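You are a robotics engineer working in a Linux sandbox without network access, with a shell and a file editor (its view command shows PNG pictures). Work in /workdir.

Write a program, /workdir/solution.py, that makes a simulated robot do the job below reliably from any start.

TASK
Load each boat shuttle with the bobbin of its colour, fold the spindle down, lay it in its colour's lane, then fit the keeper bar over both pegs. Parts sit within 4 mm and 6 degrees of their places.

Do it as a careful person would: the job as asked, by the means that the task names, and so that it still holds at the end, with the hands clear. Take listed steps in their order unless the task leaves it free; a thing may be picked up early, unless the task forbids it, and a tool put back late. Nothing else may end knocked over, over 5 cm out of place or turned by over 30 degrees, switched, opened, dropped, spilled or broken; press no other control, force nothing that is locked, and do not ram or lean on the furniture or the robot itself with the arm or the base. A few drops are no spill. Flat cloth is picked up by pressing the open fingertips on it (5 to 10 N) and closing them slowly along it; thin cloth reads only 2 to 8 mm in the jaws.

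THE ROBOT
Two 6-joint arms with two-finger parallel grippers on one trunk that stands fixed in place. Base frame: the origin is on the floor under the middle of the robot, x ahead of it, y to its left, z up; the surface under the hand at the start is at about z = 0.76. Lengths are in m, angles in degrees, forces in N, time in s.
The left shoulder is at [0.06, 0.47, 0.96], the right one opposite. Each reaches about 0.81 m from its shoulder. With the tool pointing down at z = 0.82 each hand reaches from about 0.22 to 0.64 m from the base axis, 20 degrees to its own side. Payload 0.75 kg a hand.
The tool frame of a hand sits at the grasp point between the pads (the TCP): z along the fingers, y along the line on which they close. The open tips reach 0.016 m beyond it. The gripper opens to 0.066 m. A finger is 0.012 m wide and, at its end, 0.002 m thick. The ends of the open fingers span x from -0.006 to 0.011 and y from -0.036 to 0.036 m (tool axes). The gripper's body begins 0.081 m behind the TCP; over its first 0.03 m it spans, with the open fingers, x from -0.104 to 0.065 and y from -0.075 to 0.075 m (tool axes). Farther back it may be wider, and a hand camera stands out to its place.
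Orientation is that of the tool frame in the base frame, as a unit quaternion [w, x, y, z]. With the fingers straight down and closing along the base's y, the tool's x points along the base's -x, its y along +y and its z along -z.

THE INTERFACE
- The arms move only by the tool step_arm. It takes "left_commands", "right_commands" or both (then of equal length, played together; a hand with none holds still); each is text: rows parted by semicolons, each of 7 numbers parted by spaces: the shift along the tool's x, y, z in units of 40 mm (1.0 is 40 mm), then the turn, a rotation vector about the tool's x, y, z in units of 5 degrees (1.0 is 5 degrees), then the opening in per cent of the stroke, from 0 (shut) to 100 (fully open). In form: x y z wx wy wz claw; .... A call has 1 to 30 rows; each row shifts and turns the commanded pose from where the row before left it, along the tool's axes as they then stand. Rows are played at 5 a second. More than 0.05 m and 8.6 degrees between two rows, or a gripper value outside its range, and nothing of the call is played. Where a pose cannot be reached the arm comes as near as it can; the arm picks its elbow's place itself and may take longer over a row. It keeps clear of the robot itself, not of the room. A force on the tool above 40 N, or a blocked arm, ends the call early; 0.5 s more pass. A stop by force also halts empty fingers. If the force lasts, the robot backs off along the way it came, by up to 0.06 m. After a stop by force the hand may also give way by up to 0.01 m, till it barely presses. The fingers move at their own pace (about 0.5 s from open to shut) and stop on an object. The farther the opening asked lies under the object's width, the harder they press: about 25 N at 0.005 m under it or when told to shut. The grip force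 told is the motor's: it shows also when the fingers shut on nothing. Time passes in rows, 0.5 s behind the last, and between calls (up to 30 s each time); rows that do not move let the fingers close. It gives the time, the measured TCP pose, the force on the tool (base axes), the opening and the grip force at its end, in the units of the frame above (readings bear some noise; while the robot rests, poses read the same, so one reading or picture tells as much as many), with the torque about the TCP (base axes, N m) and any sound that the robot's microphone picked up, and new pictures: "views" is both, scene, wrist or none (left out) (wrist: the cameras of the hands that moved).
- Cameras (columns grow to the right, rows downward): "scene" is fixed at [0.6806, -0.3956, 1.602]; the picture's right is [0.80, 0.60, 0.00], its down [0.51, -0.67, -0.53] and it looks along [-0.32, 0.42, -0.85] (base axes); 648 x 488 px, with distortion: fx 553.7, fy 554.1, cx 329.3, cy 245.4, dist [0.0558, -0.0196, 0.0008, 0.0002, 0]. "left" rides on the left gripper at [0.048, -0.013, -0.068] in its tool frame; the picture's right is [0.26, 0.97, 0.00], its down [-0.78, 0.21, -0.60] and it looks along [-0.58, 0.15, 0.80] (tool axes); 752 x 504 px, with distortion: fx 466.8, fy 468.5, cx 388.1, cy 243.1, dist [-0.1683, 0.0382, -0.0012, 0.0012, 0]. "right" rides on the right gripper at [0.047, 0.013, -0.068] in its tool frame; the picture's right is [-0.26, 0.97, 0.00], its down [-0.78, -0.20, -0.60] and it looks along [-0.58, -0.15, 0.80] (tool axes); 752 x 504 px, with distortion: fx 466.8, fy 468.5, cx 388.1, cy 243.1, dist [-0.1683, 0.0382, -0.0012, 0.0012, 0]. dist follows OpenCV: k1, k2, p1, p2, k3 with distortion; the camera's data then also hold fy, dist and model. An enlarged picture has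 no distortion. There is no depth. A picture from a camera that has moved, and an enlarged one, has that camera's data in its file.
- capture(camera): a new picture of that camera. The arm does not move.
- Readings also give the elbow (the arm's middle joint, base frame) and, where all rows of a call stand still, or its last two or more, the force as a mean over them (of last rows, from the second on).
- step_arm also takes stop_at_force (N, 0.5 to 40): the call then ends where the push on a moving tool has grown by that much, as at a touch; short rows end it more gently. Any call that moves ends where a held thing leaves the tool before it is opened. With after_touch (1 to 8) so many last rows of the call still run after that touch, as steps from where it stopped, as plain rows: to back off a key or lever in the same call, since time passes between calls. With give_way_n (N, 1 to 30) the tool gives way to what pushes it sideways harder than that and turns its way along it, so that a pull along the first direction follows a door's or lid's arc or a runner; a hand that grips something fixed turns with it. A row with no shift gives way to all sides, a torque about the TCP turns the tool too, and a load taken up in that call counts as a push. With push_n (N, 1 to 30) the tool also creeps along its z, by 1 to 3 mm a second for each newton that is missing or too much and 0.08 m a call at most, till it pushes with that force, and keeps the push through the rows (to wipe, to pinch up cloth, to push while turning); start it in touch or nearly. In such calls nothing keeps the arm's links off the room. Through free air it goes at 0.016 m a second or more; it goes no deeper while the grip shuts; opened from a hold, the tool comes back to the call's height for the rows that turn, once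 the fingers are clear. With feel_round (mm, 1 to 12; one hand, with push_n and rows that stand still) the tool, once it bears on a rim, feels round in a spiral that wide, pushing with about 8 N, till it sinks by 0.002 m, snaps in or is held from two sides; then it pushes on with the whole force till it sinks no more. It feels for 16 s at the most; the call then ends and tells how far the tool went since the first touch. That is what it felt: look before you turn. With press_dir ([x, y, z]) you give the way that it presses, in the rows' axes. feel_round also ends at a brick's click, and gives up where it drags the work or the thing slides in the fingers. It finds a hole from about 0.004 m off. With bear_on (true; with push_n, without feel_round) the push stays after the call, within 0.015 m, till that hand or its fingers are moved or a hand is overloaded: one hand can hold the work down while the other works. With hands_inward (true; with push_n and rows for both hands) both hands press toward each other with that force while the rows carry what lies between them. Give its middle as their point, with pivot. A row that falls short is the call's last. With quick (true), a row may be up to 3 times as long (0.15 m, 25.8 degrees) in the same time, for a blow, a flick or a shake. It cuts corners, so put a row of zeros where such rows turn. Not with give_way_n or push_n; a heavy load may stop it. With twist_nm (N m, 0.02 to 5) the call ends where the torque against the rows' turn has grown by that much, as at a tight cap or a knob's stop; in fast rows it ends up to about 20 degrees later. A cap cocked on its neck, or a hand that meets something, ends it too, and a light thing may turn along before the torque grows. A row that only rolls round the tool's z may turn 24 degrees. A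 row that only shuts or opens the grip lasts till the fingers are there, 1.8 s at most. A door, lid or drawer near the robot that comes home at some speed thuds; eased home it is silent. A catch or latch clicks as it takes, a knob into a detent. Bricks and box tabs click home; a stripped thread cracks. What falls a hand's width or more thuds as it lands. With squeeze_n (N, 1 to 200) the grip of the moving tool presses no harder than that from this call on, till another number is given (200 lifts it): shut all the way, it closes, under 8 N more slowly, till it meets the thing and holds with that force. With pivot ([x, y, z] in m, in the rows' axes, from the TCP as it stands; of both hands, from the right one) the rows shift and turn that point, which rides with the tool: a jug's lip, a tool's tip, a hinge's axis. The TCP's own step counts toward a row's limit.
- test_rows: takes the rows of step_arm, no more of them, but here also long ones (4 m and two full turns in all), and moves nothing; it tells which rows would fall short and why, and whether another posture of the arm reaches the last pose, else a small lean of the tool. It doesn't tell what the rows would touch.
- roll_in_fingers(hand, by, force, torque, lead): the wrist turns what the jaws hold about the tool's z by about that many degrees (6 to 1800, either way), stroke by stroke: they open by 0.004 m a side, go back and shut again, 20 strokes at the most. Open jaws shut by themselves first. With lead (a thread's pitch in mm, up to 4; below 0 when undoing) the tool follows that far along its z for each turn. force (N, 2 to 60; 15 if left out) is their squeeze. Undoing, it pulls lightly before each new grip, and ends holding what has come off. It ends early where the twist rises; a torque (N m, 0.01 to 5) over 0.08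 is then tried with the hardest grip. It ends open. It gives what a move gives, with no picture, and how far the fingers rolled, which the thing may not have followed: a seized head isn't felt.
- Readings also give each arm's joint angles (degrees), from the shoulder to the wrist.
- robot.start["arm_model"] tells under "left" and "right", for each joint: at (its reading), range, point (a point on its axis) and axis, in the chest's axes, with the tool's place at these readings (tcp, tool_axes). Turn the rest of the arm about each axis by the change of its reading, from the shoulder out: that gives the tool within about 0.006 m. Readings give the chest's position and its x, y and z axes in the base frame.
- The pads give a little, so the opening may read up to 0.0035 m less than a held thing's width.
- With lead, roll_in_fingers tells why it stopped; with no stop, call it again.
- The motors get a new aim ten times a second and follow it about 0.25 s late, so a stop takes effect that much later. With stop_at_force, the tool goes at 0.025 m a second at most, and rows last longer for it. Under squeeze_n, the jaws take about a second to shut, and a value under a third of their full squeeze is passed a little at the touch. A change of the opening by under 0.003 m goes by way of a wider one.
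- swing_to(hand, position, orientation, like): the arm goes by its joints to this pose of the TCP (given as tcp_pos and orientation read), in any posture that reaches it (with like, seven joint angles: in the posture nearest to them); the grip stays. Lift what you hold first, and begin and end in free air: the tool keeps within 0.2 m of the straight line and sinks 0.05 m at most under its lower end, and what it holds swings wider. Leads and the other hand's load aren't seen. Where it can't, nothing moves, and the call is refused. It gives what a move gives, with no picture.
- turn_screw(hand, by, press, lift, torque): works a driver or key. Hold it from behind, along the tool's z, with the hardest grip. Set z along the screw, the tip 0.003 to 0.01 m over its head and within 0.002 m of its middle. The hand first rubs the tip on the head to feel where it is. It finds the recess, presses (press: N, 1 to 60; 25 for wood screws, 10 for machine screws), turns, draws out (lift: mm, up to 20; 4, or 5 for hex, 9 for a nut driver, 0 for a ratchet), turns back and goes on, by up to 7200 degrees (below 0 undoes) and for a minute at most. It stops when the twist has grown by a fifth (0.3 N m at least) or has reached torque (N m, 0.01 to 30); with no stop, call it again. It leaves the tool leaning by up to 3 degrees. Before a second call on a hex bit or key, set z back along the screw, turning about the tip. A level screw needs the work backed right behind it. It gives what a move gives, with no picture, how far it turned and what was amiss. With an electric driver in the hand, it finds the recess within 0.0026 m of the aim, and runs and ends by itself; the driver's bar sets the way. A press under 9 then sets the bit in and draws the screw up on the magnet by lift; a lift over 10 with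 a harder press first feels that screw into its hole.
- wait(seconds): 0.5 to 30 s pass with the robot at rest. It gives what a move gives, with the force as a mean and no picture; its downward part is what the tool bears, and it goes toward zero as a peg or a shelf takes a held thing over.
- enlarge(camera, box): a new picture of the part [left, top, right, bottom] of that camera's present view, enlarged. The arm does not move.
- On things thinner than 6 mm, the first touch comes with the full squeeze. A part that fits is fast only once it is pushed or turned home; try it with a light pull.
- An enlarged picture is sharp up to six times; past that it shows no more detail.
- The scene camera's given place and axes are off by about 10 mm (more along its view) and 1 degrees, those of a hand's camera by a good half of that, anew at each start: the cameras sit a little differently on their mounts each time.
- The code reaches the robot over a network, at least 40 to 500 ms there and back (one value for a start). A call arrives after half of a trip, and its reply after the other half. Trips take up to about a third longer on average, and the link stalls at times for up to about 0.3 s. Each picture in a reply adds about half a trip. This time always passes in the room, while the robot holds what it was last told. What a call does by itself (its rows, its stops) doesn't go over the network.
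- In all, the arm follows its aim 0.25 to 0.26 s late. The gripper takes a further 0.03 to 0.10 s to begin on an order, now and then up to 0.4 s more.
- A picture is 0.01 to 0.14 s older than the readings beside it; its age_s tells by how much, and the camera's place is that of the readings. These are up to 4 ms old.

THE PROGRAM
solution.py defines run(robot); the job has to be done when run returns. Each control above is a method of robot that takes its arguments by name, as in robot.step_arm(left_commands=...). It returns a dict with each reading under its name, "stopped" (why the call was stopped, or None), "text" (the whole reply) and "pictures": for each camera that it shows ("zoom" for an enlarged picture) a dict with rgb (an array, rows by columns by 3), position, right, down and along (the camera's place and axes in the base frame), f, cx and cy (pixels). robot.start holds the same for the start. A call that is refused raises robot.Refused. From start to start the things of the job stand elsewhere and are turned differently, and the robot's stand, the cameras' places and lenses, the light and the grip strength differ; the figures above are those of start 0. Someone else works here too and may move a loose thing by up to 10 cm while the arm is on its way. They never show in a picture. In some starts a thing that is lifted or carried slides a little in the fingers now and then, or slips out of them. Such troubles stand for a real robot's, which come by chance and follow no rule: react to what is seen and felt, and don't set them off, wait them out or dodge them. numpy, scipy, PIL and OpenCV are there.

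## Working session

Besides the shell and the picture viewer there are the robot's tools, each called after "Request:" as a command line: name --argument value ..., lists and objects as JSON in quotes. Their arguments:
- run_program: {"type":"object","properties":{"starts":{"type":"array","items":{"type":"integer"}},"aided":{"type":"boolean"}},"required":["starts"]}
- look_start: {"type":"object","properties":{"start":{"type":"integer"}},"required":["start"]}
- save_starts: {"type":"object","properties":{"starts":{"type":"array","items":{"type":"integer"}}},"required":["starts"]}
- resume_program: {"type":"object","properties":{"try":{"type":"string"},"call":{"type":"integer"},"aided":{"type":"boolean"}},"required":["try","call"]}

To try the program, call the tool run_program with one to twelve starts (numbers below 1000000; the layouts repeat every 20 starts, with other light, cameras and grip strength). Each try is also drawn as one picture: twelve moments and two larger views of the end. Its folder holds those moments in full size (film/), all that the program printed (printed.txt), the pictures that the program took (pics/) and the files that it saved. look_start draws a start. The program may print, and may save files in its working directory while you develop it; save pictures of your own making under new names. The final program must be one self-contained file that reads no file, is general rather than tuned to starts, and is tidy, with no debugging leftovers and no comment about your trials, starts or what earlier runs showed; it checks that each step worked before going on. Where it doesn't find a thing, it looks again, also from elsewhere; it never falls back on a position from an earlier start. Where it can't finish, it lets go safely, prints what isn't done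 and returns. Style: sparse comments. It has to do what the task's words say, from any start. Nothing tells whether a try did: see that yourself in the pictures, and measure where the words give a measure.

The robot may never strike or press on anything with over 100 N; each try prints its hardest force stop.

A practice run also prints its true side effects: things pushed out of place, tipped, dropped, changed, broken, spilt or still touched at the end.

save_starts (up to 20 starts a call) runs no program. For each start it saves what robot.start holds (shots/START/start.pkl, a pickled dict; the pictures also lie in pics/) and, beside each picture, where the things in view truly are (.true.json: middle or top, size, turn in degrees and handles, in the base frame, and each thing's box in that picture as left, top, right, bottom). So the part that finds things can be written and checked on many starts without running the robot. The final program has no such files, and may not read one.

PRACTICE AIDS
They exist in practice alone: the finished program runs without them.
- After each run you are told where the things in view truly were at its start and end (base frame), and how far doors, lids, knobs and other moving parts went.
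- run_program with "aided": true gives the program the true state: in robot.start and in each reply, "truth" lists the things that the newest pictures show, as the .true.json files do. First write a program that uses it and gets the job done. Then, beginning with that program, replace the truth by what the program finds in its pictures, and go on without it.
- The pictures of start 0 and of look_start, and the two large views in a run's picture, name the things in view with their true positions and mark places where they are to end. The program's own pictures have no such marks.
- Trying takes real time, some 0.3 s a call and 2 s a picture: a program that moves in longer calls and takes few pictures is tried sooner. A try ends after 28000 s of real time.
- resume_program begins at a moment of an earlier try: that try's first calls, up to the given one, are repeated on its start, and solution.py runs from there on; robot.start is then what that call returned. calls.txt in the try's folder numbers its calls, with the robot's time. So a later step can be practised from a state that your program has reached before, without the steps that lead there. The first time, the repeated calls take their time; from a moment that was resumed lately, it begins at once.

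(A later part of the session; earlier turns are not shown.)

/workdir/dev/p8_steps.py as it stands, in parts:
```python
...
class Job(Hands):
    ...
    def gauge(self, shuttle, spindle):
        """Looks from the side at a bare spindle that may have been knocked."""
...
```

Request:
run_program --starts '[20,21,22,23,24,25,26,27,28,33]' --aided true

```text
start 20: the program ran to its end; ended at 623 s after 302 calls; force stops 0; side effects: none; picture: runs/012_start20/film.png
truly, at the start (base frame, m): shuttle rack middle [0.405, 0.104, 0.789], turned -89.0 degrees; purple boat shuttle middle [0.414, 0.349, 0.773], turned -175.0 degrees; purple weft bobbin middle [0.468, -0.06, 0.814], turned -90.0 degrees; yellow boat shuttle middle [0.419, 0.411, 0.773], turned 179.0 degrees; yellow weft bobbin middle [0.348, -0.06, 0.814], turned -90.0 degrees; teal boat shuttle middle [0.423, 0.25, 0.773], turned 179.0 degrees; teal weft bobbin middle [0.408, -0.06, 0.814], turned -90.0 degrees; keeper bar middle [0.41, -0.236, 0.767], turned -87.0 degrees; teal shuttle spindle middle [0.475, 0.25, 0.805], turned to 90.0 degrees (shut 0.0, open 90.0); purple shuttle spindle middle [0.466, 0.353, 0.805], turned to 90.0 degrees (shut 0.0, open 90.0); yarn scale tare button middle [0.594, 0.205, 0.781], slid to -0.0 (shut 0.0, open 0.002); peg board middle [0.408, -0.06, 0.778], turned -90.0 degrees; yellow shuttle spindle middle [0.471, 0.41, 0.805], turned to 90.0 degrees (shut 0.0, open 90.0); yarn scale middle [0.68, 0.26, 0.771], turned -90.0 degrees
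truly, at the end (base frame, m): shuttle rack middle [0.405, 0.104, 0.789], turned -89.0 degrees; purple boat shuttle middle [0.403, 0.159, 0.783], turned -179.0 degrees; purple weft bobbin middle [0.401, 0.159, 0.785], turned 124.0 degrees; yellow boat shuttle middle [0.404, 0.104, 0.783], turned -180.0 degrees; yellow weft bobbin middle [0.402, 0.104, 0.785], turned -90.0 degrees; teal boat shuttle middle [0.405, 0.048, 0.783], turned 0.0 degrees; teal weft bobbin middle [0.407, 0.049, 0.785], turned 90.0 degrees; keeper bar middle [0.405, 0.105, 0.806], turned -89.0 degrees; taut yarn hank middle [0.626, -0.55, 0.813], turned -90.0 degrees; purple shuttle spindle middle [0.426, 0.159, 0.786], turned to -0.0 degrees (shut 0.0, open 90.0)
truly, parts that move: teal shuttle spindle turns from 0 (shut) to 90 (open) degrees: 90 at the start, -0 to 90 on the way, -0 at the end; purple shuttle spindle turns from 0 (shut) to 90 (open) degrees: 90 at the start, -0 to 90 on the way, -0 at the end; yarn scale tare button slides from 0 (shut) to 2 (open) mm: -0 at the start, -0 to -0 on the way, -0 at the end; yellow shuttle spindle turns from 0 (shut) to 90 (open) degrees: 90 at the start, -0 to 90 on the way, -0 at the end
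All three shuttles are loaded and laid, and the bar is fitted.

start 21: the program ran to its end; ended at 614 s after 316 calls; force stops 0; side effects: none; picture: runs/012_start21/film.png
truly, at the start (base frame, m): shuttle rack middle [0.434, 0.131, 0.791], turned 175.0 degrees; purple boat shuttle middle [0.375, 0.341, 0.773], turned -176.0 degrees; purple weft bobbin middle [0.476, -0.106, 0.814], turned -98.0 degrees; yellow boat shuttle middle [0.385, 0.409, 0.773], turned -176.0 degrees; yellow weft bobbin middle [0.357, -0.091, 0.814], turned -98.0 degrees; teal boat shuttle middle [0.408, 0.28, 0.773], turned 180.0 degrees; teal weft bobbin middle [0.416, -0.099, 0.814], turned -98.0 degrees; keeper bar middle [0.389, -0.205, 0.767], turned 20.0 degrees; peg board middle [0.416, -0.099, 0.778], turned -98.0 degrees; teal shuttle spindle middle [0.46, 0.28, 0.805], turned to 90.0 degrees (shut 0.0, open 90.0); purple shuttle spindle middle [0.426, 0.345, 0.805], turned to 90.0 degrees (shut 0.0, open 90.0); yarn scale tare button middle [0.594, 0.205, 0.781], slid to -0.0 (shut 0.0, open 0.002); yellow shuttle spindle middle [0.437, 0.412, 0.805], turned to 90.0 degrees (shut 0.0, open 90.0)
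truly, at the end (base frame, m): shuttle rack middle [0.431, 0.133, 0.791], turned 176.0 degrees; purple boat shuttle middle [0.488, 0.128, 0.785], turned 86.0 degrees; purple weft bobbin middle [0.488, 0.13, 0.787], turned -4.0 degrees; yellow boat shuttle middle [0.431, 0.133, 0.784], turned 86.0 degrees; yellow weft bobbin middle [0.431, 0.135, 0.786], turned 176.0 degrees; teal boat shuttle middle [0.376, 0.138, 0.784], turned 86.0 degrees; teal weft bobbin middle [0.376, 0.14, 0.785], turned 180.0 degrees; keeper bar middle [0.431, 0.133, 0.807], turned -4.0 degrees; taut yarn hank middle [0.626, -0.55, 0.813], turned -90.0 degrees
truly, parts that move: teal shuttle spindle turns from 0 (shut) to 90 (open) degrees: 90 at the start, -0 to 90 on the way, -0 at the end; purple shuttle spindle turns from 0 (shut) to 90 (open) degrees: 90 at the start, -0 to 90 on the way, -0 at the end; yarn scale tare button slides from 0 (shut) to 2 (open) mm: -0 at the start, -0 to -0 on the way, -0 at the end; yellow shuttle spindle turns from 0 (shut) to 90 (open) degrees: 90 at the start, -0 to 90 on the way, -0 at the end
Setback: the left arm stopped: stopped in row 1 (left hand): the held thing left the tool; the commanded pose is now the measured one
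All three shuttles are loaded and laid, and the bar is fitted.

start 22: the program ran to its end; ended at 1378 s after 723 calls; force stops 0; side effects: keeper bar on the floor; picture: runs/012_start22/film.png
truly, at the start (base frame, m): shuttle rack middle [0.448, 0.117, 0.789], turned -87.0 degrees; purple boat shuttle middle [0.453, 0.339, 0.773], turned 179.0 degrees; purple weft bobbin middle [0.494, -0.078, 0.814], turned -101.0 degrees; yellow boat shuttle middle [0.482, 0.427, 0.773], turned -179.0 degrees; yellow weft bobbin middle [0.376, -0.055, 0.814], turned -101.0 degrees; teal boat shuttle middle [0.429, 0.277, 0.773], turned -180.0 degrees; teal weft bobbin middle [0.435, -0.066, 0.814], turned -101.0 degrees; keeper bar middle [0.46, -0.235, 0.767], turned -50.0 degrees; peg board middle [0.435, -0.066, 0.778], turned -101.0 degrees; teal shuttle spindle middle [0.481, 0.277, 0.805], turned to 90.0 degrees (shut 0.0, open 90.0); purple shuttle spindle middle [0.505, 0.339, 0.805], turned to 90.0 degrees (shut 0.0, open 90.0); yellow shuttle spindle middle [0.534, 0.428, 0.805], turned to 90.0 degrees (shut 0.0, open 90.0); yarn scale tare button middle [0.644, 0.205, 0.781], slid to -0.0 (shut 0.0, open 0.002)
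truly, at the end (base frame, m): shuttle rack middle [0.417, 0.124, 0.789], turned -86.0 degrees; purple boat shuttle middle [0.413, 0.179, 0.783], turned -176.0 degrees; purple weft bobbin middle [0.411, 0.18, 0.785], turned -86.0 degrees; yellow boat shuttle middle [0.416, 0.124, 0.783], turned -176.0 degrees; yellow weft bobbin middle [0.414, 0.124, 0.785], turned -86.0 degrees; teal boat shuttle middle [0.421, 0.068, 0.783], turned -176.0 degrees; teal weft bobbin middle [0.418, 0.068, 0.785], turned 95.0 degrees; purple shuttle spindle middle [0.436, 0.181, 0.786], turned to -0.0 degrees (shut 0.0, open 90.0); yellow shuttle spindle middle [0.439, 0.125, 0.786], turned to -0.0 degrees (shut 0.0, open 90.0); teal shuttle spindle middle [0.443, 0.069, 0.786], turned to -0.0 degrees (shut 0.0, open 90.0); peg board middle [0.43, -0.059, 0.778], turned -102.0 degrees; yarn scale tare button middle [0.644, 0.205, 0.781], slid to -0.0 (shut 0.0, open 0.002); yarn scale middle [0.73, 0.26, 0.771], turned -90.0 degrees
truly, parts that move: teal shuttle spindle turns from 0 (shut) to 90 (open) degrees: 90 at the start, -0 to 90 on the way, -0 at the end; purple shuttle spindle turns from 0 (shut) to 90 (open) degrees: 90 at the start, -0 to 90 on the way, -0 at the end; yellow shuttle spindle turns from 0 (shut) to 90 (open) degrees: 90 at the start, -0 to 90 on the way, -0 at the end; yarn scale tare button slides from 0 (shut) to 2 (open) mm: -0 at the start, -0 to -0 on the way, -0 at the end
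Setback: the bar does not slide over the pegs
Setback: there is no room to set the bar down
Setback: there is no room to set the bar down
Setback: the right hand finds no grasp on the purple shuttle
Setback: there is no room to set the bar down
Setback: the right hand finds no grasp on the yellow shuttle
Setback: there is no room to set the bar down
Setback: the right hand finds no grasp on the purple shuttle
Setback: there is no room to set the bar down
Setback: there is no room to set the bar down
Setback: there is no room to set the bar down
Setback: there is no room to set the bar down
Setback: there is no room to set the bar down
Setback: the bar is not where it was
Setback: the bar is not where it was
Setback: the bar is not where it was
Setback: the fingers missed the bar
Not done: fit the keeper bar

start 23: the program ran to its end; ended at 491 s after 283 calls; force stops 0; side effects: none; picture: runs/012_start23/film.png
truly, at the start (base frame, m): shuttle rack middle [0.402, 0.108, 0.789], turned 92.0 degrees; purple boat shuttle middle [0.382, 0.342, 0.773], turned 180.0 degrees; purple weft bobbin middle [0.444, -0.071, 0.814], turned -85.0 degrees; yellow boat shuttle middle [0.382, 0.43, 0.773], turned -178.0 degrees; yellow weft bobbin middle [0.325, -0.081, 0.814], turned -85.0 degrees; teal boat shuttle middle [0.396, 0.268, 0.773], turned 173.0 degrees; teal weft bobbin middle [0.385, -0.076, 0.814], turned -85.0 degrees; keeper bar middle [0.441, -0.238, 0.767], turned 129.0 degrees; teal shuttle spindle middle [0.448, 0.261, 0.805], turned to 90.0 degrees (shut 0.0, open 90.0); peg board middle [0.385, -0.076, 0.778], turned -85.0 degrees; purple shuttle spindle middle [0.434, 0.342, 0.805], turned to 90.0 degrees (shut 0.0, open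 90.0); yarn scale tare button middle [0.594, 0.205, 0.781], slid to -0.0 (shut 0.0, open 0.002); yellow shuttle spindle middle [0.434, 0.432, 0.805], turned to 90.0 degrees (shut 0.0, open 90.0); yarn scale middle [0.68, 0.26, 0.771], turned -90.0 degrees
truly, at the end (base frame, m): shuttle rack middle [0.402, 0.108, 0.789], turned 92.0 degrees; purple boat shuttle middle [0.403, 0.051, 0.783], turned -178.0 degrees; purple weft bobbin middle [0.401, 0.051, 0.785], turned -88.0 degrees; yellow boat shuttle middle [0.401, 0.107, 0.783], turned -178.0 degrees; yellow weft bobbin middle [0.399, 0.107, 0.785], turned -88.0 degrees; teal boat shuttle middle [0.399, 0.164, 0.783], turned -178.0 degrees; teal weft bobbin middle [0.398, 0.164, 0.785], turned -88.0 degrees; keeper bar middle [0.402, 0.109, 0.806], turned 92.0 degrees; taut yarn hank middle [0.626, -0.55, 0.813], turned -90.0 degrees; teal shuttle spindle middle [0.422, 0.165, 0.786], turned to -0.0 degrees (shut 0.0, open 90.0)
truly, parts that move: teal shuttle spindle turns from 0 (shut) to 90 (open) degrees: 90 at the start, -0 to 90 on the way, -0 at the end; purple shuttle spindle turns from 0 (shut) to 90 (open) degrees: 90 at the start, -0 to 90 on the way, -0 at the end; yarn scale tare button slides from 0 (shut) to 2 (open) mm: -0 at the start, -0 to -0 on the way, -0 at the end; yellow shuttle spindle turns from 0 (shut) to 90 (open) degrees: 90 at the start, -0 to 90 on the way, -0 at the end
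All three shuttles are loaded and laid, and the bar is fitted.

start 24: the program ran to its end; ended at 558 s after 303 calls; force stops 0; side effects: none; picture: runs/012_start24/film.png
truly, at the start (base frame, m): shuttle rack middle [0.384, 0.099, 0.789], turned -88.0 degrees; purple boat shuttle middle [0.414, 0.345, 0.773], turned -178.0 degrees; purple weft bobbin middle [0.432, -0.073, 0.814], turned -92.0 degrees; yellow boat shuttle middle [0.404, 0.428, 0.773], turned 176.0 degrees; yellow weft bobbin middle [0.312, -0.07, 0.814], turned -92.0 degrees; teal boat shuttle middle [0.398, 0.277, 0.773], turned 178.0 degrees; teal weft bobbin middle [0.372, -0.072, 0.814], turned -92.0 degrees; keeper bar middle [0.409, -0.21, 0.767], turned -157.0 degrees; teal shuttle spindle middle [0.45, 0.275, 0.805], turned to 90.0 degrees (shut 0.0, open 90.0); peg board middle [0.372, -0.072, 0.778], turned -92.0 degrees; purple shuttle spindle middle [0.466, 0.347, 0.805], turned to 90.0 degrees (shut 0.0, open 90.0); yellow shuttle spindle middle [0.456, 0.424, 0.805], turned to 90.0 degrees (shut 0.0, open 90.0); yarn scale tare button middle [0.594, 0.205, 0.781], slid to -0.0 (shut 0.0, open 0.002)
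truly, at the end (base frame, m): shuttle rack middle [0.385, 0.099, 0.789], turned -88.0 degrees; purple boat shuttle middle [0.382, 0.154, 0.783], turned -178.0 degrees; purple weft bobbin middle [0.38, 0.155, 0.785], turned -88.0 degrees; yellow boat shuttle middle [0.384, 0.098, 0.783], turned -178.0 degrees; yellow weft bobbin middle [0.382, 0.098, 0.785], turned -88.0 degrees; teal boat shuttle middle [0.385, 0.044, 0.783], turned -178.0 degrees; teal weft bobbin middle [0.383, 0.044, 0.785], turned -88.0 degrees; keeper bar middle [0.384, 0.1, 0.806], turned -88.0 degrees; taut yarn hank middle [0.626, -0.55, 0.813], turned -90.0 degrees; purple shuttle spindle middle [0.405, 0.155, 0.786], turned to -0.0 degrees (shut 0.0, open 90.0)
truly, parts that move: teal shuttle spindle turns from 0 (shut) to 90 (open) degrees: 90 at the start, -0 to 90 on the way, -0 at the end; purple shuttle spindle turns from 0 (shut) to 90 (open) degrees: 90 at the start, -0 to 90 on the way, -0 at the end; yellow shuttle spindle turns from 0 (shut) to 90 (open) degrees: 90 at the start, -0 to 90 on the way, -0 at the end; yarn scale tare button slides from 0 (shut) to 2 (open) mm: -0 at the start, -0 to -0 on the way, -0 at the end
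All three shuttles are loaded and laid, and the bar is fitted.

start 25: the program ran to its end; ended at 492 s after 290 calls; force stops 0; side effects: none; picture: runs/012_start25/film.png
truly, at the start (base frame, m): shuttle rack middle [0.358, 0.115, 0.789], turned -90.0 degrees; purple boat shuttle middle [0.343, 0.351, 0.773], turned 177.0 degrees; purple weft bobbin middle [0.422, -0.047, 0.814], turned -74.0 degrees; yellow boat shuttle middle [0.386, 0.427, 0.773], turned 3.0 degrees; yellow weft bobbin middle [0.306, -0.079, 0.814], turned -74.0 degrees; teal boat shuttle middle [0.35, 0.273, 0.773], turned -173.0 degrees; teal weft bobbin middle [0.364, -0.063, 0.814], turned -74.0 degrees; keeper bar middle [0.352, -0.212, 0.767], turned 143.0 degrees; peg board middle [0.364, -0.063, 0.778], turned -74.0 degrees; teal shuttle spindle middle [0.402, 0.28, 0.805], turned to 90.0 degrees (shut 0.0, open 90.0); purple shuttle spindle middle [0.395, 0.348, 0.805], turned to 90.0 degrees (shut 0.0, open 90.0); yarn scale tare button middle [0.544, 0.205, 0.781], slid to -0.0 (shut 0.0, open 0.002); yellow shuttle spindle middle [0.335, 0.424, 0.805], turned to 90.0 degrees (shut 0.0, open 90.0)
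truly, at the end (base frame, m): shuttle rack middle [0.358, 0.115, 0.789], turned -90.0 degrees; purple boat shuttle middle [0.357, 0.17, 0.783], turned -180.0 degrees; purple weft bobbin middle [0.355, 0.17, 0.785], turned -90.0 degrees; yellow boat shuttle middle [0.359, 0.115, 0.783], turned 0.0 degrees; yellow weft bobbin middle [0.361, 0.115, 0.785], turned -90.0 degrees; teal boat shuttle middle [0.357, 0.059, 0.783], turned -180.0 degrees; teal weft bobbin middle [0.355, 0.058, 0.785], turned -90.0 degrees; keeper bar middle [0.358, 0.115, 0.806], turned -90.0 degrees; taut yarn hank middle [0.576, -0.55, 0.813], turned -90.0 degrees; purple shuttle spindle middle [0.38, 0.171, 0.786], turned to -0.0 degrees (shut 0.0, open 90.0); yellow shuttle spindle middle [0.336, 0.115, 0.786], turned to -0.0 degrees (shut 0.0, open 90.0)
truly, parts that move: teal shuttle spindle turns from 0 (shut) to 90 (open) degrees: 90 at the start, -0 to 90 on the way, -0 at the end; purple shuttle spindle turns from 0 (shut) to 90 (open) degrees: 90 at the start, -0 to 90 on the way, -0 at the end; yarn scale tare button slides from 0 (shut) to 2 (open) mm: -0 at the start, -0 to -0 on the way, -0 at the end; yellow shuttle spindle turns from 0 (shut) to 90 (open) degrees: 90 at the start, -0 to 90 on the way, -0 at the end
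All three shuttles are loaded and laid, and the bar is fitted.

start 26: the program ran to its end; ended at 573 s after 293 calls; force stops 0; side effects: none; picture: runs/012_start26/film.png
truly, at the start (base frame, m): shuttle rack middle [0.362, 0.083, 0.789], turned 178.0 degrees; purple boat shuttle middle [0.324, 0.301, 0.773], turned 175.0 degrees; purple weft bobbin middle [0.432, -0.092, 0.814], turned -87.0 degrees; yellow boat shuttle middle [0.354, 0.38, 0.773], turned 177.0 degrees; yellow weft bobbin middle [0.312, -0.098, 0.814], turned -87.0 degrees; teal boat shuttle middle [0.358, 0.23, 0.773], turned 180.0 degrees; teal weft bobbin middle [0.372, -0.095, 0.814], turned -87.0 degrees; keeper bar middle [0.376, -0.277, 0.767], turned -38.0 degrees; peg board middle [0.372, -0.095, 0.778], turned -87.0 degrees; teal shuttle spindle middle [0.41, 0.23, 0.805], turned to 90.0 degrees (shut 0.0, open 90.0); purple shuttle spindle middle [0.376, 0.296, 0.805], turned to 90.0 degrees (shut 0.0, open 90.0); yellow shuttle spindle middle [0.405, 0.378, 0.805], turned to 90.0 degrees (shut 0.0, open 90.0); yarn scale tare button middle [0.544, 0.155, 0.781], slid to -0.0 (shut 0.0, open 0.002)
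truly, at the end (base frame, m): shuttle rack middle [0.363, 0.082, 0.789], turned 178.0 degrees; purple boat shuttle middle [0.419, 0.078, 0.783], turned -92.0 degrees; purple weft bobbin middle [0.419, 0.076, 0.785], turned 178.0 degrees; yellow boat shuttle middle [0.363, 0.08, 0.783], turned -92.0 degrees; yellow weft bobbin middle [0.363, 0.078, 0.785], turned -3.0 degrees; teal boat shuttle middle [0.307, 0.084, 0.783], turned -92.0 degrees; teal weft bobbin middle [0.307, 0.081, 0.785], turned -11.0 degrees; keeper bar middle [0.363, 0.081, 0.806], turned 178.0 degrees; taut yarn hank middle [0.576, -0.6, 0.813], turned -90.0 degrees
truly, parts that move: teal shuttle spindle turns from 0 (shut) to 90 (open) degrees: 90 at the start, -0 to 90 on the way, -0 at the end; purple shuttle spindle turns from 0 (shut) to 90 (open) degrees: 90 at the start, -0 to 90 on the way, -0 at the end; yellow shuttle spindle turns from 0 (shut) to 90 (open) degrees: 90 at the start, -0 to 90 on the way, -0 at the end; yarn scale tare button slides from 0 (shut) to 2 (open) mm: -0 at the start, -0 to -0 on the way, -0 at the end
All three shuttles are loaded and laid, and the bar is fitted.

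start 27: the program ran to its end; ended at 550 s after 296 calls; force stops 0; side effects: none; picture: runs/012_start27/film.png
truly, at the start (base frame, m): shuttle rack middle [0.403, 0.133, 0.789], turned -91.0 degrees; purple boat shuttle middle [0.408, 0.346, 0.773], turned 180.0 degrees; purple weft bobbin middle [0.444, -0.06, 0.814], turned -89.0 degrees; yellow boat shuttle middle [0.365, 0.418, 0.773], turned 8.0 degrees; yellow weft bobbin middle [0.324, -0.062, 0.814], turned -89.0 degrees; teal boat shuttle middle [0.397, 0.287, 0.773], turned 176.0 degrees; teal weft bobbin middle [0.384, -0.061, 0.814], turned -89.0 degrees; keeper bar middle [0.457, -0.216, 0.768], turned -152.0 degrees; peg board middle [0.384, -0.061, 0.778], turned -89.0 degrees; teal shuttle spindle middle [0.449, 0.283, 0.805], turned to 90.0 degrees (shut 0.0, open 90.0); purple shuttle spindle middle [0.46, 0.346, 0.805], turned to 90.0 degrees (shut 0.0, open 90.0); yellow shuttle spindle middle [0.313, 0.411, 0.805], turned to 90.0 degrees (shut 0.0, open 90.0); yarn scale tare button middle [0.591, 0.213, 0.781], slid to -0.0 (shut 0.0, open 0.002)
truly, at the end (base frame, m): shuttle rack middle [0.403, 0.133, 0.789], turned -91.0 degrees; purple boat shuttle middle [0.403, 0.188, 0.783], turned 179.0 degrees; purple weft bobbin middle [0.401, 0.189, 0.785], turned -91.0 degrees; yellow boat shuttle middle [0.404, 0.132, 0.783], turned -1.0 degrees; yellow weft bobbin middle [0.407, 0.132, 0.785], turned -91.0 degrees; teal boat shuttle middle [0.401, 0.076, 0.783], turned 179.0 degrees; teal weft bobbin middle [0.399, 0.076, 0.785], turned -91.0 degrees; keeper bar middle [0.403, 0.133, 0.806], turned 89.0 degrees; purple shuttle spindle middle [0.425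, 0.188, 0.786], turned to -0.0 degrees (shut 0.0, open 90.0); taut yarn hank middle [0.626, -0.55, 0.813], turned -90.0 degrees; yellow shuttle spindle middle [0.381, 0.133, 0.786], turned to -0.0 degrees (shut 0.0, open 90.0)
truly, parts that move: teal shuttle spindle turns from 0 (shut) to 90 (open) degrees: 90 at the start, -0 to 90 on the way, -0 at the end; purple shuttle spindle turns from 0 (shut) to 90 (open) degrees: 90 at the start, -0 to 90 on the way, -0 at the end; yellow shuttle spindle turns from 0 (shut) to 90 (open) degrees: 90 at the start, -0 to 90 on the way, -0 at the end; yarn scale tare button slides from 0 (shut) to 2 (open) mm: -0 at the start, -0 to -0 on the way, -0 at the end
All three shuttles are loaded and laid, and the bar is fitted.

start 28: the program ran to its end; ended at 405 s after 233 calls; force stops 0; side effects: none; picture: runs/012_start28/film.png
truly, at the start (base frame, m): shuttle rack middle [0.408, 0.101, 0.789], turned -93.0 degrees; purple boat shuttle middle [0.406, 0.368, 0.773], turned 174.0 degrees; purple weft bobbin middle [0.458, -0.079, 0.814], turned -95.0 degrees; yellow boat shuttle middle [0.407, 0.434, 0.773], turned 179.0 degrees; yellow weft bobbin middle [0.338, -0.068, 0.814], turned -95.0 degrees; teal boat shuttle middle [0.417, 0.279, 0.773], turned -169.0 degrees; teal weft bobbin middle [0.398, -0.074, 0.814], turned -95.0 degrees; keeper bar middle [0.384, -0.209, 0.767], turned -27.0 degrees; peg board middle [0.398, -0.074, 0.778], turned -95.0 degrees; teal shuttle spindle middle [0.468, 0.289, 0.805], turned to 90.0 degrees (shut 0.0, open 90.0); purple shuttle spindle middle [0.458, 0.363, 0.805], turned to 90.0 degrees (shut 0.0, open 90.0); yarn scale tare button middle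 [0.594, 0.205, 0.781], slid to -0.0 (shut 0.0, open 0.002); yellow shuttle spindle middle [0.459, 0.433, 0.805], turned to 90.0 degrees (shut 0.0, open 90.0)
truly, at the end (base frame, m): shuttle rack middle [0.408, 0.101, 0.789], turned -93.0 degrees; purple boat shuttle middle [0.443, 0.246, 0.774], turned -176.0 degrees; purple weft bobbin middle [0.439, 0.245, 0.776], turned 93.0 degrees; yellow boat shuttle middle [0.409, 0.1, 0.783], turned 178.0 degrees; yellow weft bobbin middle [0.407, 0.1, 0.785], turned -92.0 degrees; teal boat shuttle middle [0.418, 0.284, 0.773], turned -171.0 degrees; teal weft bobbin middle [0.415, 0.284, 0.775], turned -81.0 degrees; keeper bar middle [0.384, -0.209, 0.767], turned -27.0 degrees; teal shuttle spindle middle [0.44, 0.287, 0.776], turned to -0.0 degrees (shut 0.0, open 90.0); purple shuttle spindle middle [0.466, 0.248, 0.777], turned to -0.0 degrees (shut 0.0, open 90.0); taut yarn hank middle [0.626, -0.55, 0.813], turned -90.0 degrees
truly, parts that move: teal shuttle spindle turns from 0 (shut) to 90 (open) degrees: 90 at the start, -0 to 90 on the way, -0 at the end; purple shuttle spindle turns from 0 (shut) to 90 (open) degrees: 90 at the start, -0 to 90 on the way, -0 at the end; yarn scale tare button slides from 0 (shut) to 2 (open) mm: -0 at the start, -0 to -0 on the way, -0 at the end; yellow shuttle spindle turns from 0 (shut) to 90 (open) degrees: 90 at the start, -0 to 90 on the way, -0 at the end
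Setback: the left arm stopped: stopped in row 14 (left hand): the held thing left the tool; the commanded pose is now the measured one
Setback: the right hand finds no grasp on the teal shuttle
Setback: the right hand finds no grasp on the teal shuttle
Setback: the right hand finds no grasp on the purple shuttle
Setback: the right hand finds no grasp on the teal shuttle
Setback: the right hand finds no grasp on the teal shuttle
Setback: the right hand finds no grasp on the purple shuttle
Setback: the right hand finds no grasp on the purple shuttle
Setback: the right hand finds no grasp on the teal shuttle
Setback: the right hand finds no grasp on the teal shuttle
Setback: the right hand finds no grasp on the purple shuttle
Setback: the right hand finds no grasp on the purple shuttle
Not done: lay the teal shuttle in its lane; lay the purple shuttle in its lane; fit the keeper bar

start 33: the program ran to its end; ended at 576 s after 299 calls; force stops 0; side effects: none; picture: runs/012_start33/film.png
truly, at the start (base frame, m): shuttle rack middle [0.395, 0.125, 0.789], turned -97.0 degrees; purple boat shuttle middle [0.373, 0.35, 0.773], turned -172.0 degrees; purple weft bobbin middle [0.468, -0.041, 0.814], turned -80.0 degrees; yellow boat shuttle middle [0.408, 0.412, 0.773], turned 180.0 degrees; yellow weft bobbin middle [0.349, -0.061, 0.814], turned -80.0 degrees; teal boat shuttle middle [0.408, 0.28, 0.773], turned 180.0 degrees; teal weft bobbin middle [0.409, -0.051, 0.814], turned -80.0 degrees; keeper bar middle [0.342, -0.217, 0.767], turned 89.0 degrees; peg board middle [0.409, -0.051, 0.778], turned -80.0 degrees; teal shuttle spindle middle [0.46, 0.28, 0.805], turned to 90.0 degrees (shut 0.0, open 90.0); purple shuttle spindle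 middle [0.425, 0.358, 0.805], turned to 90.0 degrees (shut 0.0, open 90.0); yellow shuttle spindle middle [0.46, 0.412, 0.805], turned to 90.0 degrees (shut 0.0, open 90.0); yarn scale tare button middle [0.594, 0.205, 0.781], slid to -0.0 (shut 0.0, open 0.002)
truly, at the end (base frame, m): shuttle rack middle [0.394, 0.125, 0.789], turned -97.0 degrees; purple boat shuttle middle [0.401, 0.18, 0.783], turned 173.0 degrees; purple weft bobbin middle [0.399, 0.18, 0.785], turned -97.0 degrees; yellow boat shuttle middle [0.395, 0.126, 0.783], turned 174.0 degrees; yellow weft bobbin middle [0.392, 0.126, 0.785], turned -97.0 degrees; teal boat shuttle middle [0.387, 0.07, 0.783], turned 174.0 degrees; teal weft bobbin middle [0.385, 0.07, 0.785], turned 87.0 degrees; keeper bar middle [0.394, 0.125, 0.806], turned -97.0 degrees; purple shuttle spindle middle [0.424, 0.178, 0.786], turned to -0.0 degrees (shut 0.0, open 90.0); taut yarn hank middle [0.626, -0.55, 0.813], turned -90.0 degrees
truly, parts that move: teal shuttle spindle turns from 0 (shut) to 90 (open) degrees: 90 at the start, -0 to 90 on the way, -0 at the end; purple shuttle spindle turns from 0 (shut) to 90 (open) degrees: 90 at the start, -0 to 90 on the way, -0 at the end; yellow shuttle spindle turns from 0 (shut) to 90 (open) degrees: 90 at the start, -0 to 90 on the way, -0 at the end; yarn scale tare button slides from 0 (shut) to 2 (open) mm: -0 at the start, -0 to -0 on the way, -0 at the end
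All three shuttles are loaded and laid, and the bar is fitted.
```

```bash
cd /workdir
for r in runs/012_*; do echo -n "$(basename $r | cut -c10-) n!=$(grep -o '![0-9]*' $r/log.txt | wc -l) W=$(grep -o ']W' $r/log.txt | wc -l) rej=$(grep -o 'rej:' $r/log.txt | wc -l); "; done; echo; grep -B42 -A8 -m1 'SETBACK' runs/012_start22/log.txt | cut -c1-250
```

```text
20 n!=10 W=2 rej=2; 21 n!=18 W=1 rej=4; 22 n!=120 W=5 rej=38; 23 n!=11 W=1 rej=1; 24 n!=12 W=1 rej=2; 25 n!=17 W=2 rej=9; 26 n!=14 W=2 rej=2; 27 n!=10 W=1 rej=0; 28 n!=9 W=0 rej=0; 33 n!=13 W=2 rej=3; 
258   420 stage (-2.5, 7) [-2.67 -2.88  5.98 -9.38  1.28 -0.04] [-7.9, 6.8, 0.6]
259   421 stage (2, 7) [-1.24 -0.25  6.24 -9.26  1.57  0.05] [8.4, -5.5, -4.1]
260   424 stage (2, 3, 0.3) [ 1.23  0.2   1.46 -2.87  0.57  0.19] [7.1, -8.4, -4.0]
261   425 stage (0.5, -0.5, 0) [ 1.19 -0.48 -0.19 -0.16  0.12  0.15] [7.3, -7.7, -3.9]
262   425   pic scene yesh[97/98 x4 0.7mm 0.2d] hid:ra
262   425 held [ 1.39 -0.35  0.03 -0.12  0.12  0.14]
263   427   grip (45,) -> 45.0 0.1 tilt 0 q [43. 41. 79.  3. 61. 41.]
265   430   pic left yesh[73/88 x1 0.8mm 0.8d] hid:ra
266   430   pic scene yesh[126/126 x4 0.8mm 0.7d] hid:ra
268   436   pic scene  hid:ra
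269   436   pic scene  hid:ra
271   444   pic left ra[115/123 x1 0.2mm 0.2d]
271   444 laid [ 1.44 -0.43 -0.03 -0.57  0.09  0.11]
271   444 fit_bar
272   444   pic scene ra[87/140 x2!230 7.1mm 0.5d] yesh[126/126 x1!99 5.3mm 0.4d] tesh[125/125 x1!128 5.2mm 0.5d] push[124/124 x1!77 5.1mm 0.4d]
273   444   pic scene ba[110/136 x2 0.4mm 0.3d]
273   444 pass_over bar rack
273   444 pick right bar rack
276   457   pic scene ba[95/136 x2 0.9mm 0.4d]
277   458   pic right ba[73/75 x14!185 3.4mm 2.5d]W
279   461   pic right ba[37/42 x2 0.6mm 0.7d]
282   465   settle 3 [ 0.13  1.64 -1.03]
283   466   grip (0,) -> 19.0 33.2 tilt 26 q [19. 44. 83. 27. 67. 55.]
285   468   pic right ba[33/36 x1 1.1mm 1.6d]
285   468 set_down right bar
289   485   pic scene ba[107/120 x22 3.5mm 2.6d]
290   488   pic right ba[27/34 x6!67 3.3mm 1.5d]
293   495   grip (29,) -> 28.9 0.0 tilt 27 q [  65.   52.   59.  -25.   54. -121.]
297   504   pic scene ba[131/136 x6 3.8mm 1.6d]
297   504 pick left bar rack
299   511   pic scene ba[123/136 x1 2.2mm 0.4d]
300   514   pic left ba[56/69 x17 7.3mm 1.9d]
302   518   pic left ba[58/77 x3 1.1mm 0.5d]
305   523   settle 3 [-2.24  0.32 -3.21]
306   524   grip (0,) -> 19.0 33.3 tilt 1 q [51. 45. 68.  2. 69. 63.]
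308   526   pic left ba[58/65 x1 1.1mm 0.3d]
310   535   pic scene ba[67/71 x3 1.8mm 0.5d] hid:ra
311   537   pic left ra[20/23 x1!103 5.7mm 0.4d] ba[57/64 x2 0.6mm 0.3d]
313   540   pic scene ba[62/72 x2 1.1mm 0.7d] yesh[111/112 x1!48 4.9mm 0.4d] tesh[90/90 x1!50 4.2mm 0.5d] push[111/111 x1!38 4.7mm 0.4d] hid:ra
314   542   pic left ba[54/64 x1 0.4mm 0.1d] hid:ra
315   545   settle 1 [ 0.28  0.55  0.65  0.36  0.57 -1.1 ]
316   546 height 14 [ 0.88 -0.55  6.5   0.82 -0.54  4.41] [-5.9, 6.6, 3.6]
316   546 SETBACK fit_bar the bar does not slide over the pegs
316   546 recover
319   554   pic scene yesh[126/126 x8 1.0mm 0.8d] tesh[110/126 x8 0.7mm 1.8d] push[124/124 x8 1.1mm 0.8d] yebo[36/38 x7 1.3mm 1.6d] tebo[26/34 x13 1.4mm 0.2d] pubo[26/34 x10 1.3mm 0.1d] ba[98/111 x27 0.8mm 0.9d] hid:ra
319   554 set_down left bar
319   554 SETBACK set_down there is no room to set the bar down
319   554 lay teal
320   554   pic scene tesh[126/126 x5 0.4mm 0.0d] hid:ra
321   554   pic scene  hid:ra
322   554   pic scene  hid:ra
```

```bash
cd /workdir && ls && wc -l dev/p*.py && cat mk.sh
```

```text
__pycache__
dev
dev_backup_009
mk.sh
pics
runs
shots
solution.py
start0
tmp
v
  177 dev/p1_base.py
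  323 dev/p2_parts.py
  176 dev/p3_view.py
  269 dev/p4_arm.py
  164 dev/p5_world.py
   52 dev/p6_plan.py
  282 dev/p7_job.py
  226 dev/p8_steps.py
   15 dev/plot.py
 1684 total
#!/bin/sh
# mk.sh [final]
cd /workdir
if [ "$1" = final ]; then cat dev/p[0-9]_*.py | grep -v '^ *note(' > solution.py; else cat dev/p[0-9]_*.py dev/dbg.py $1 > solution.py; fi
python3 -m py_compile solution.py && wc -l solution.py
```

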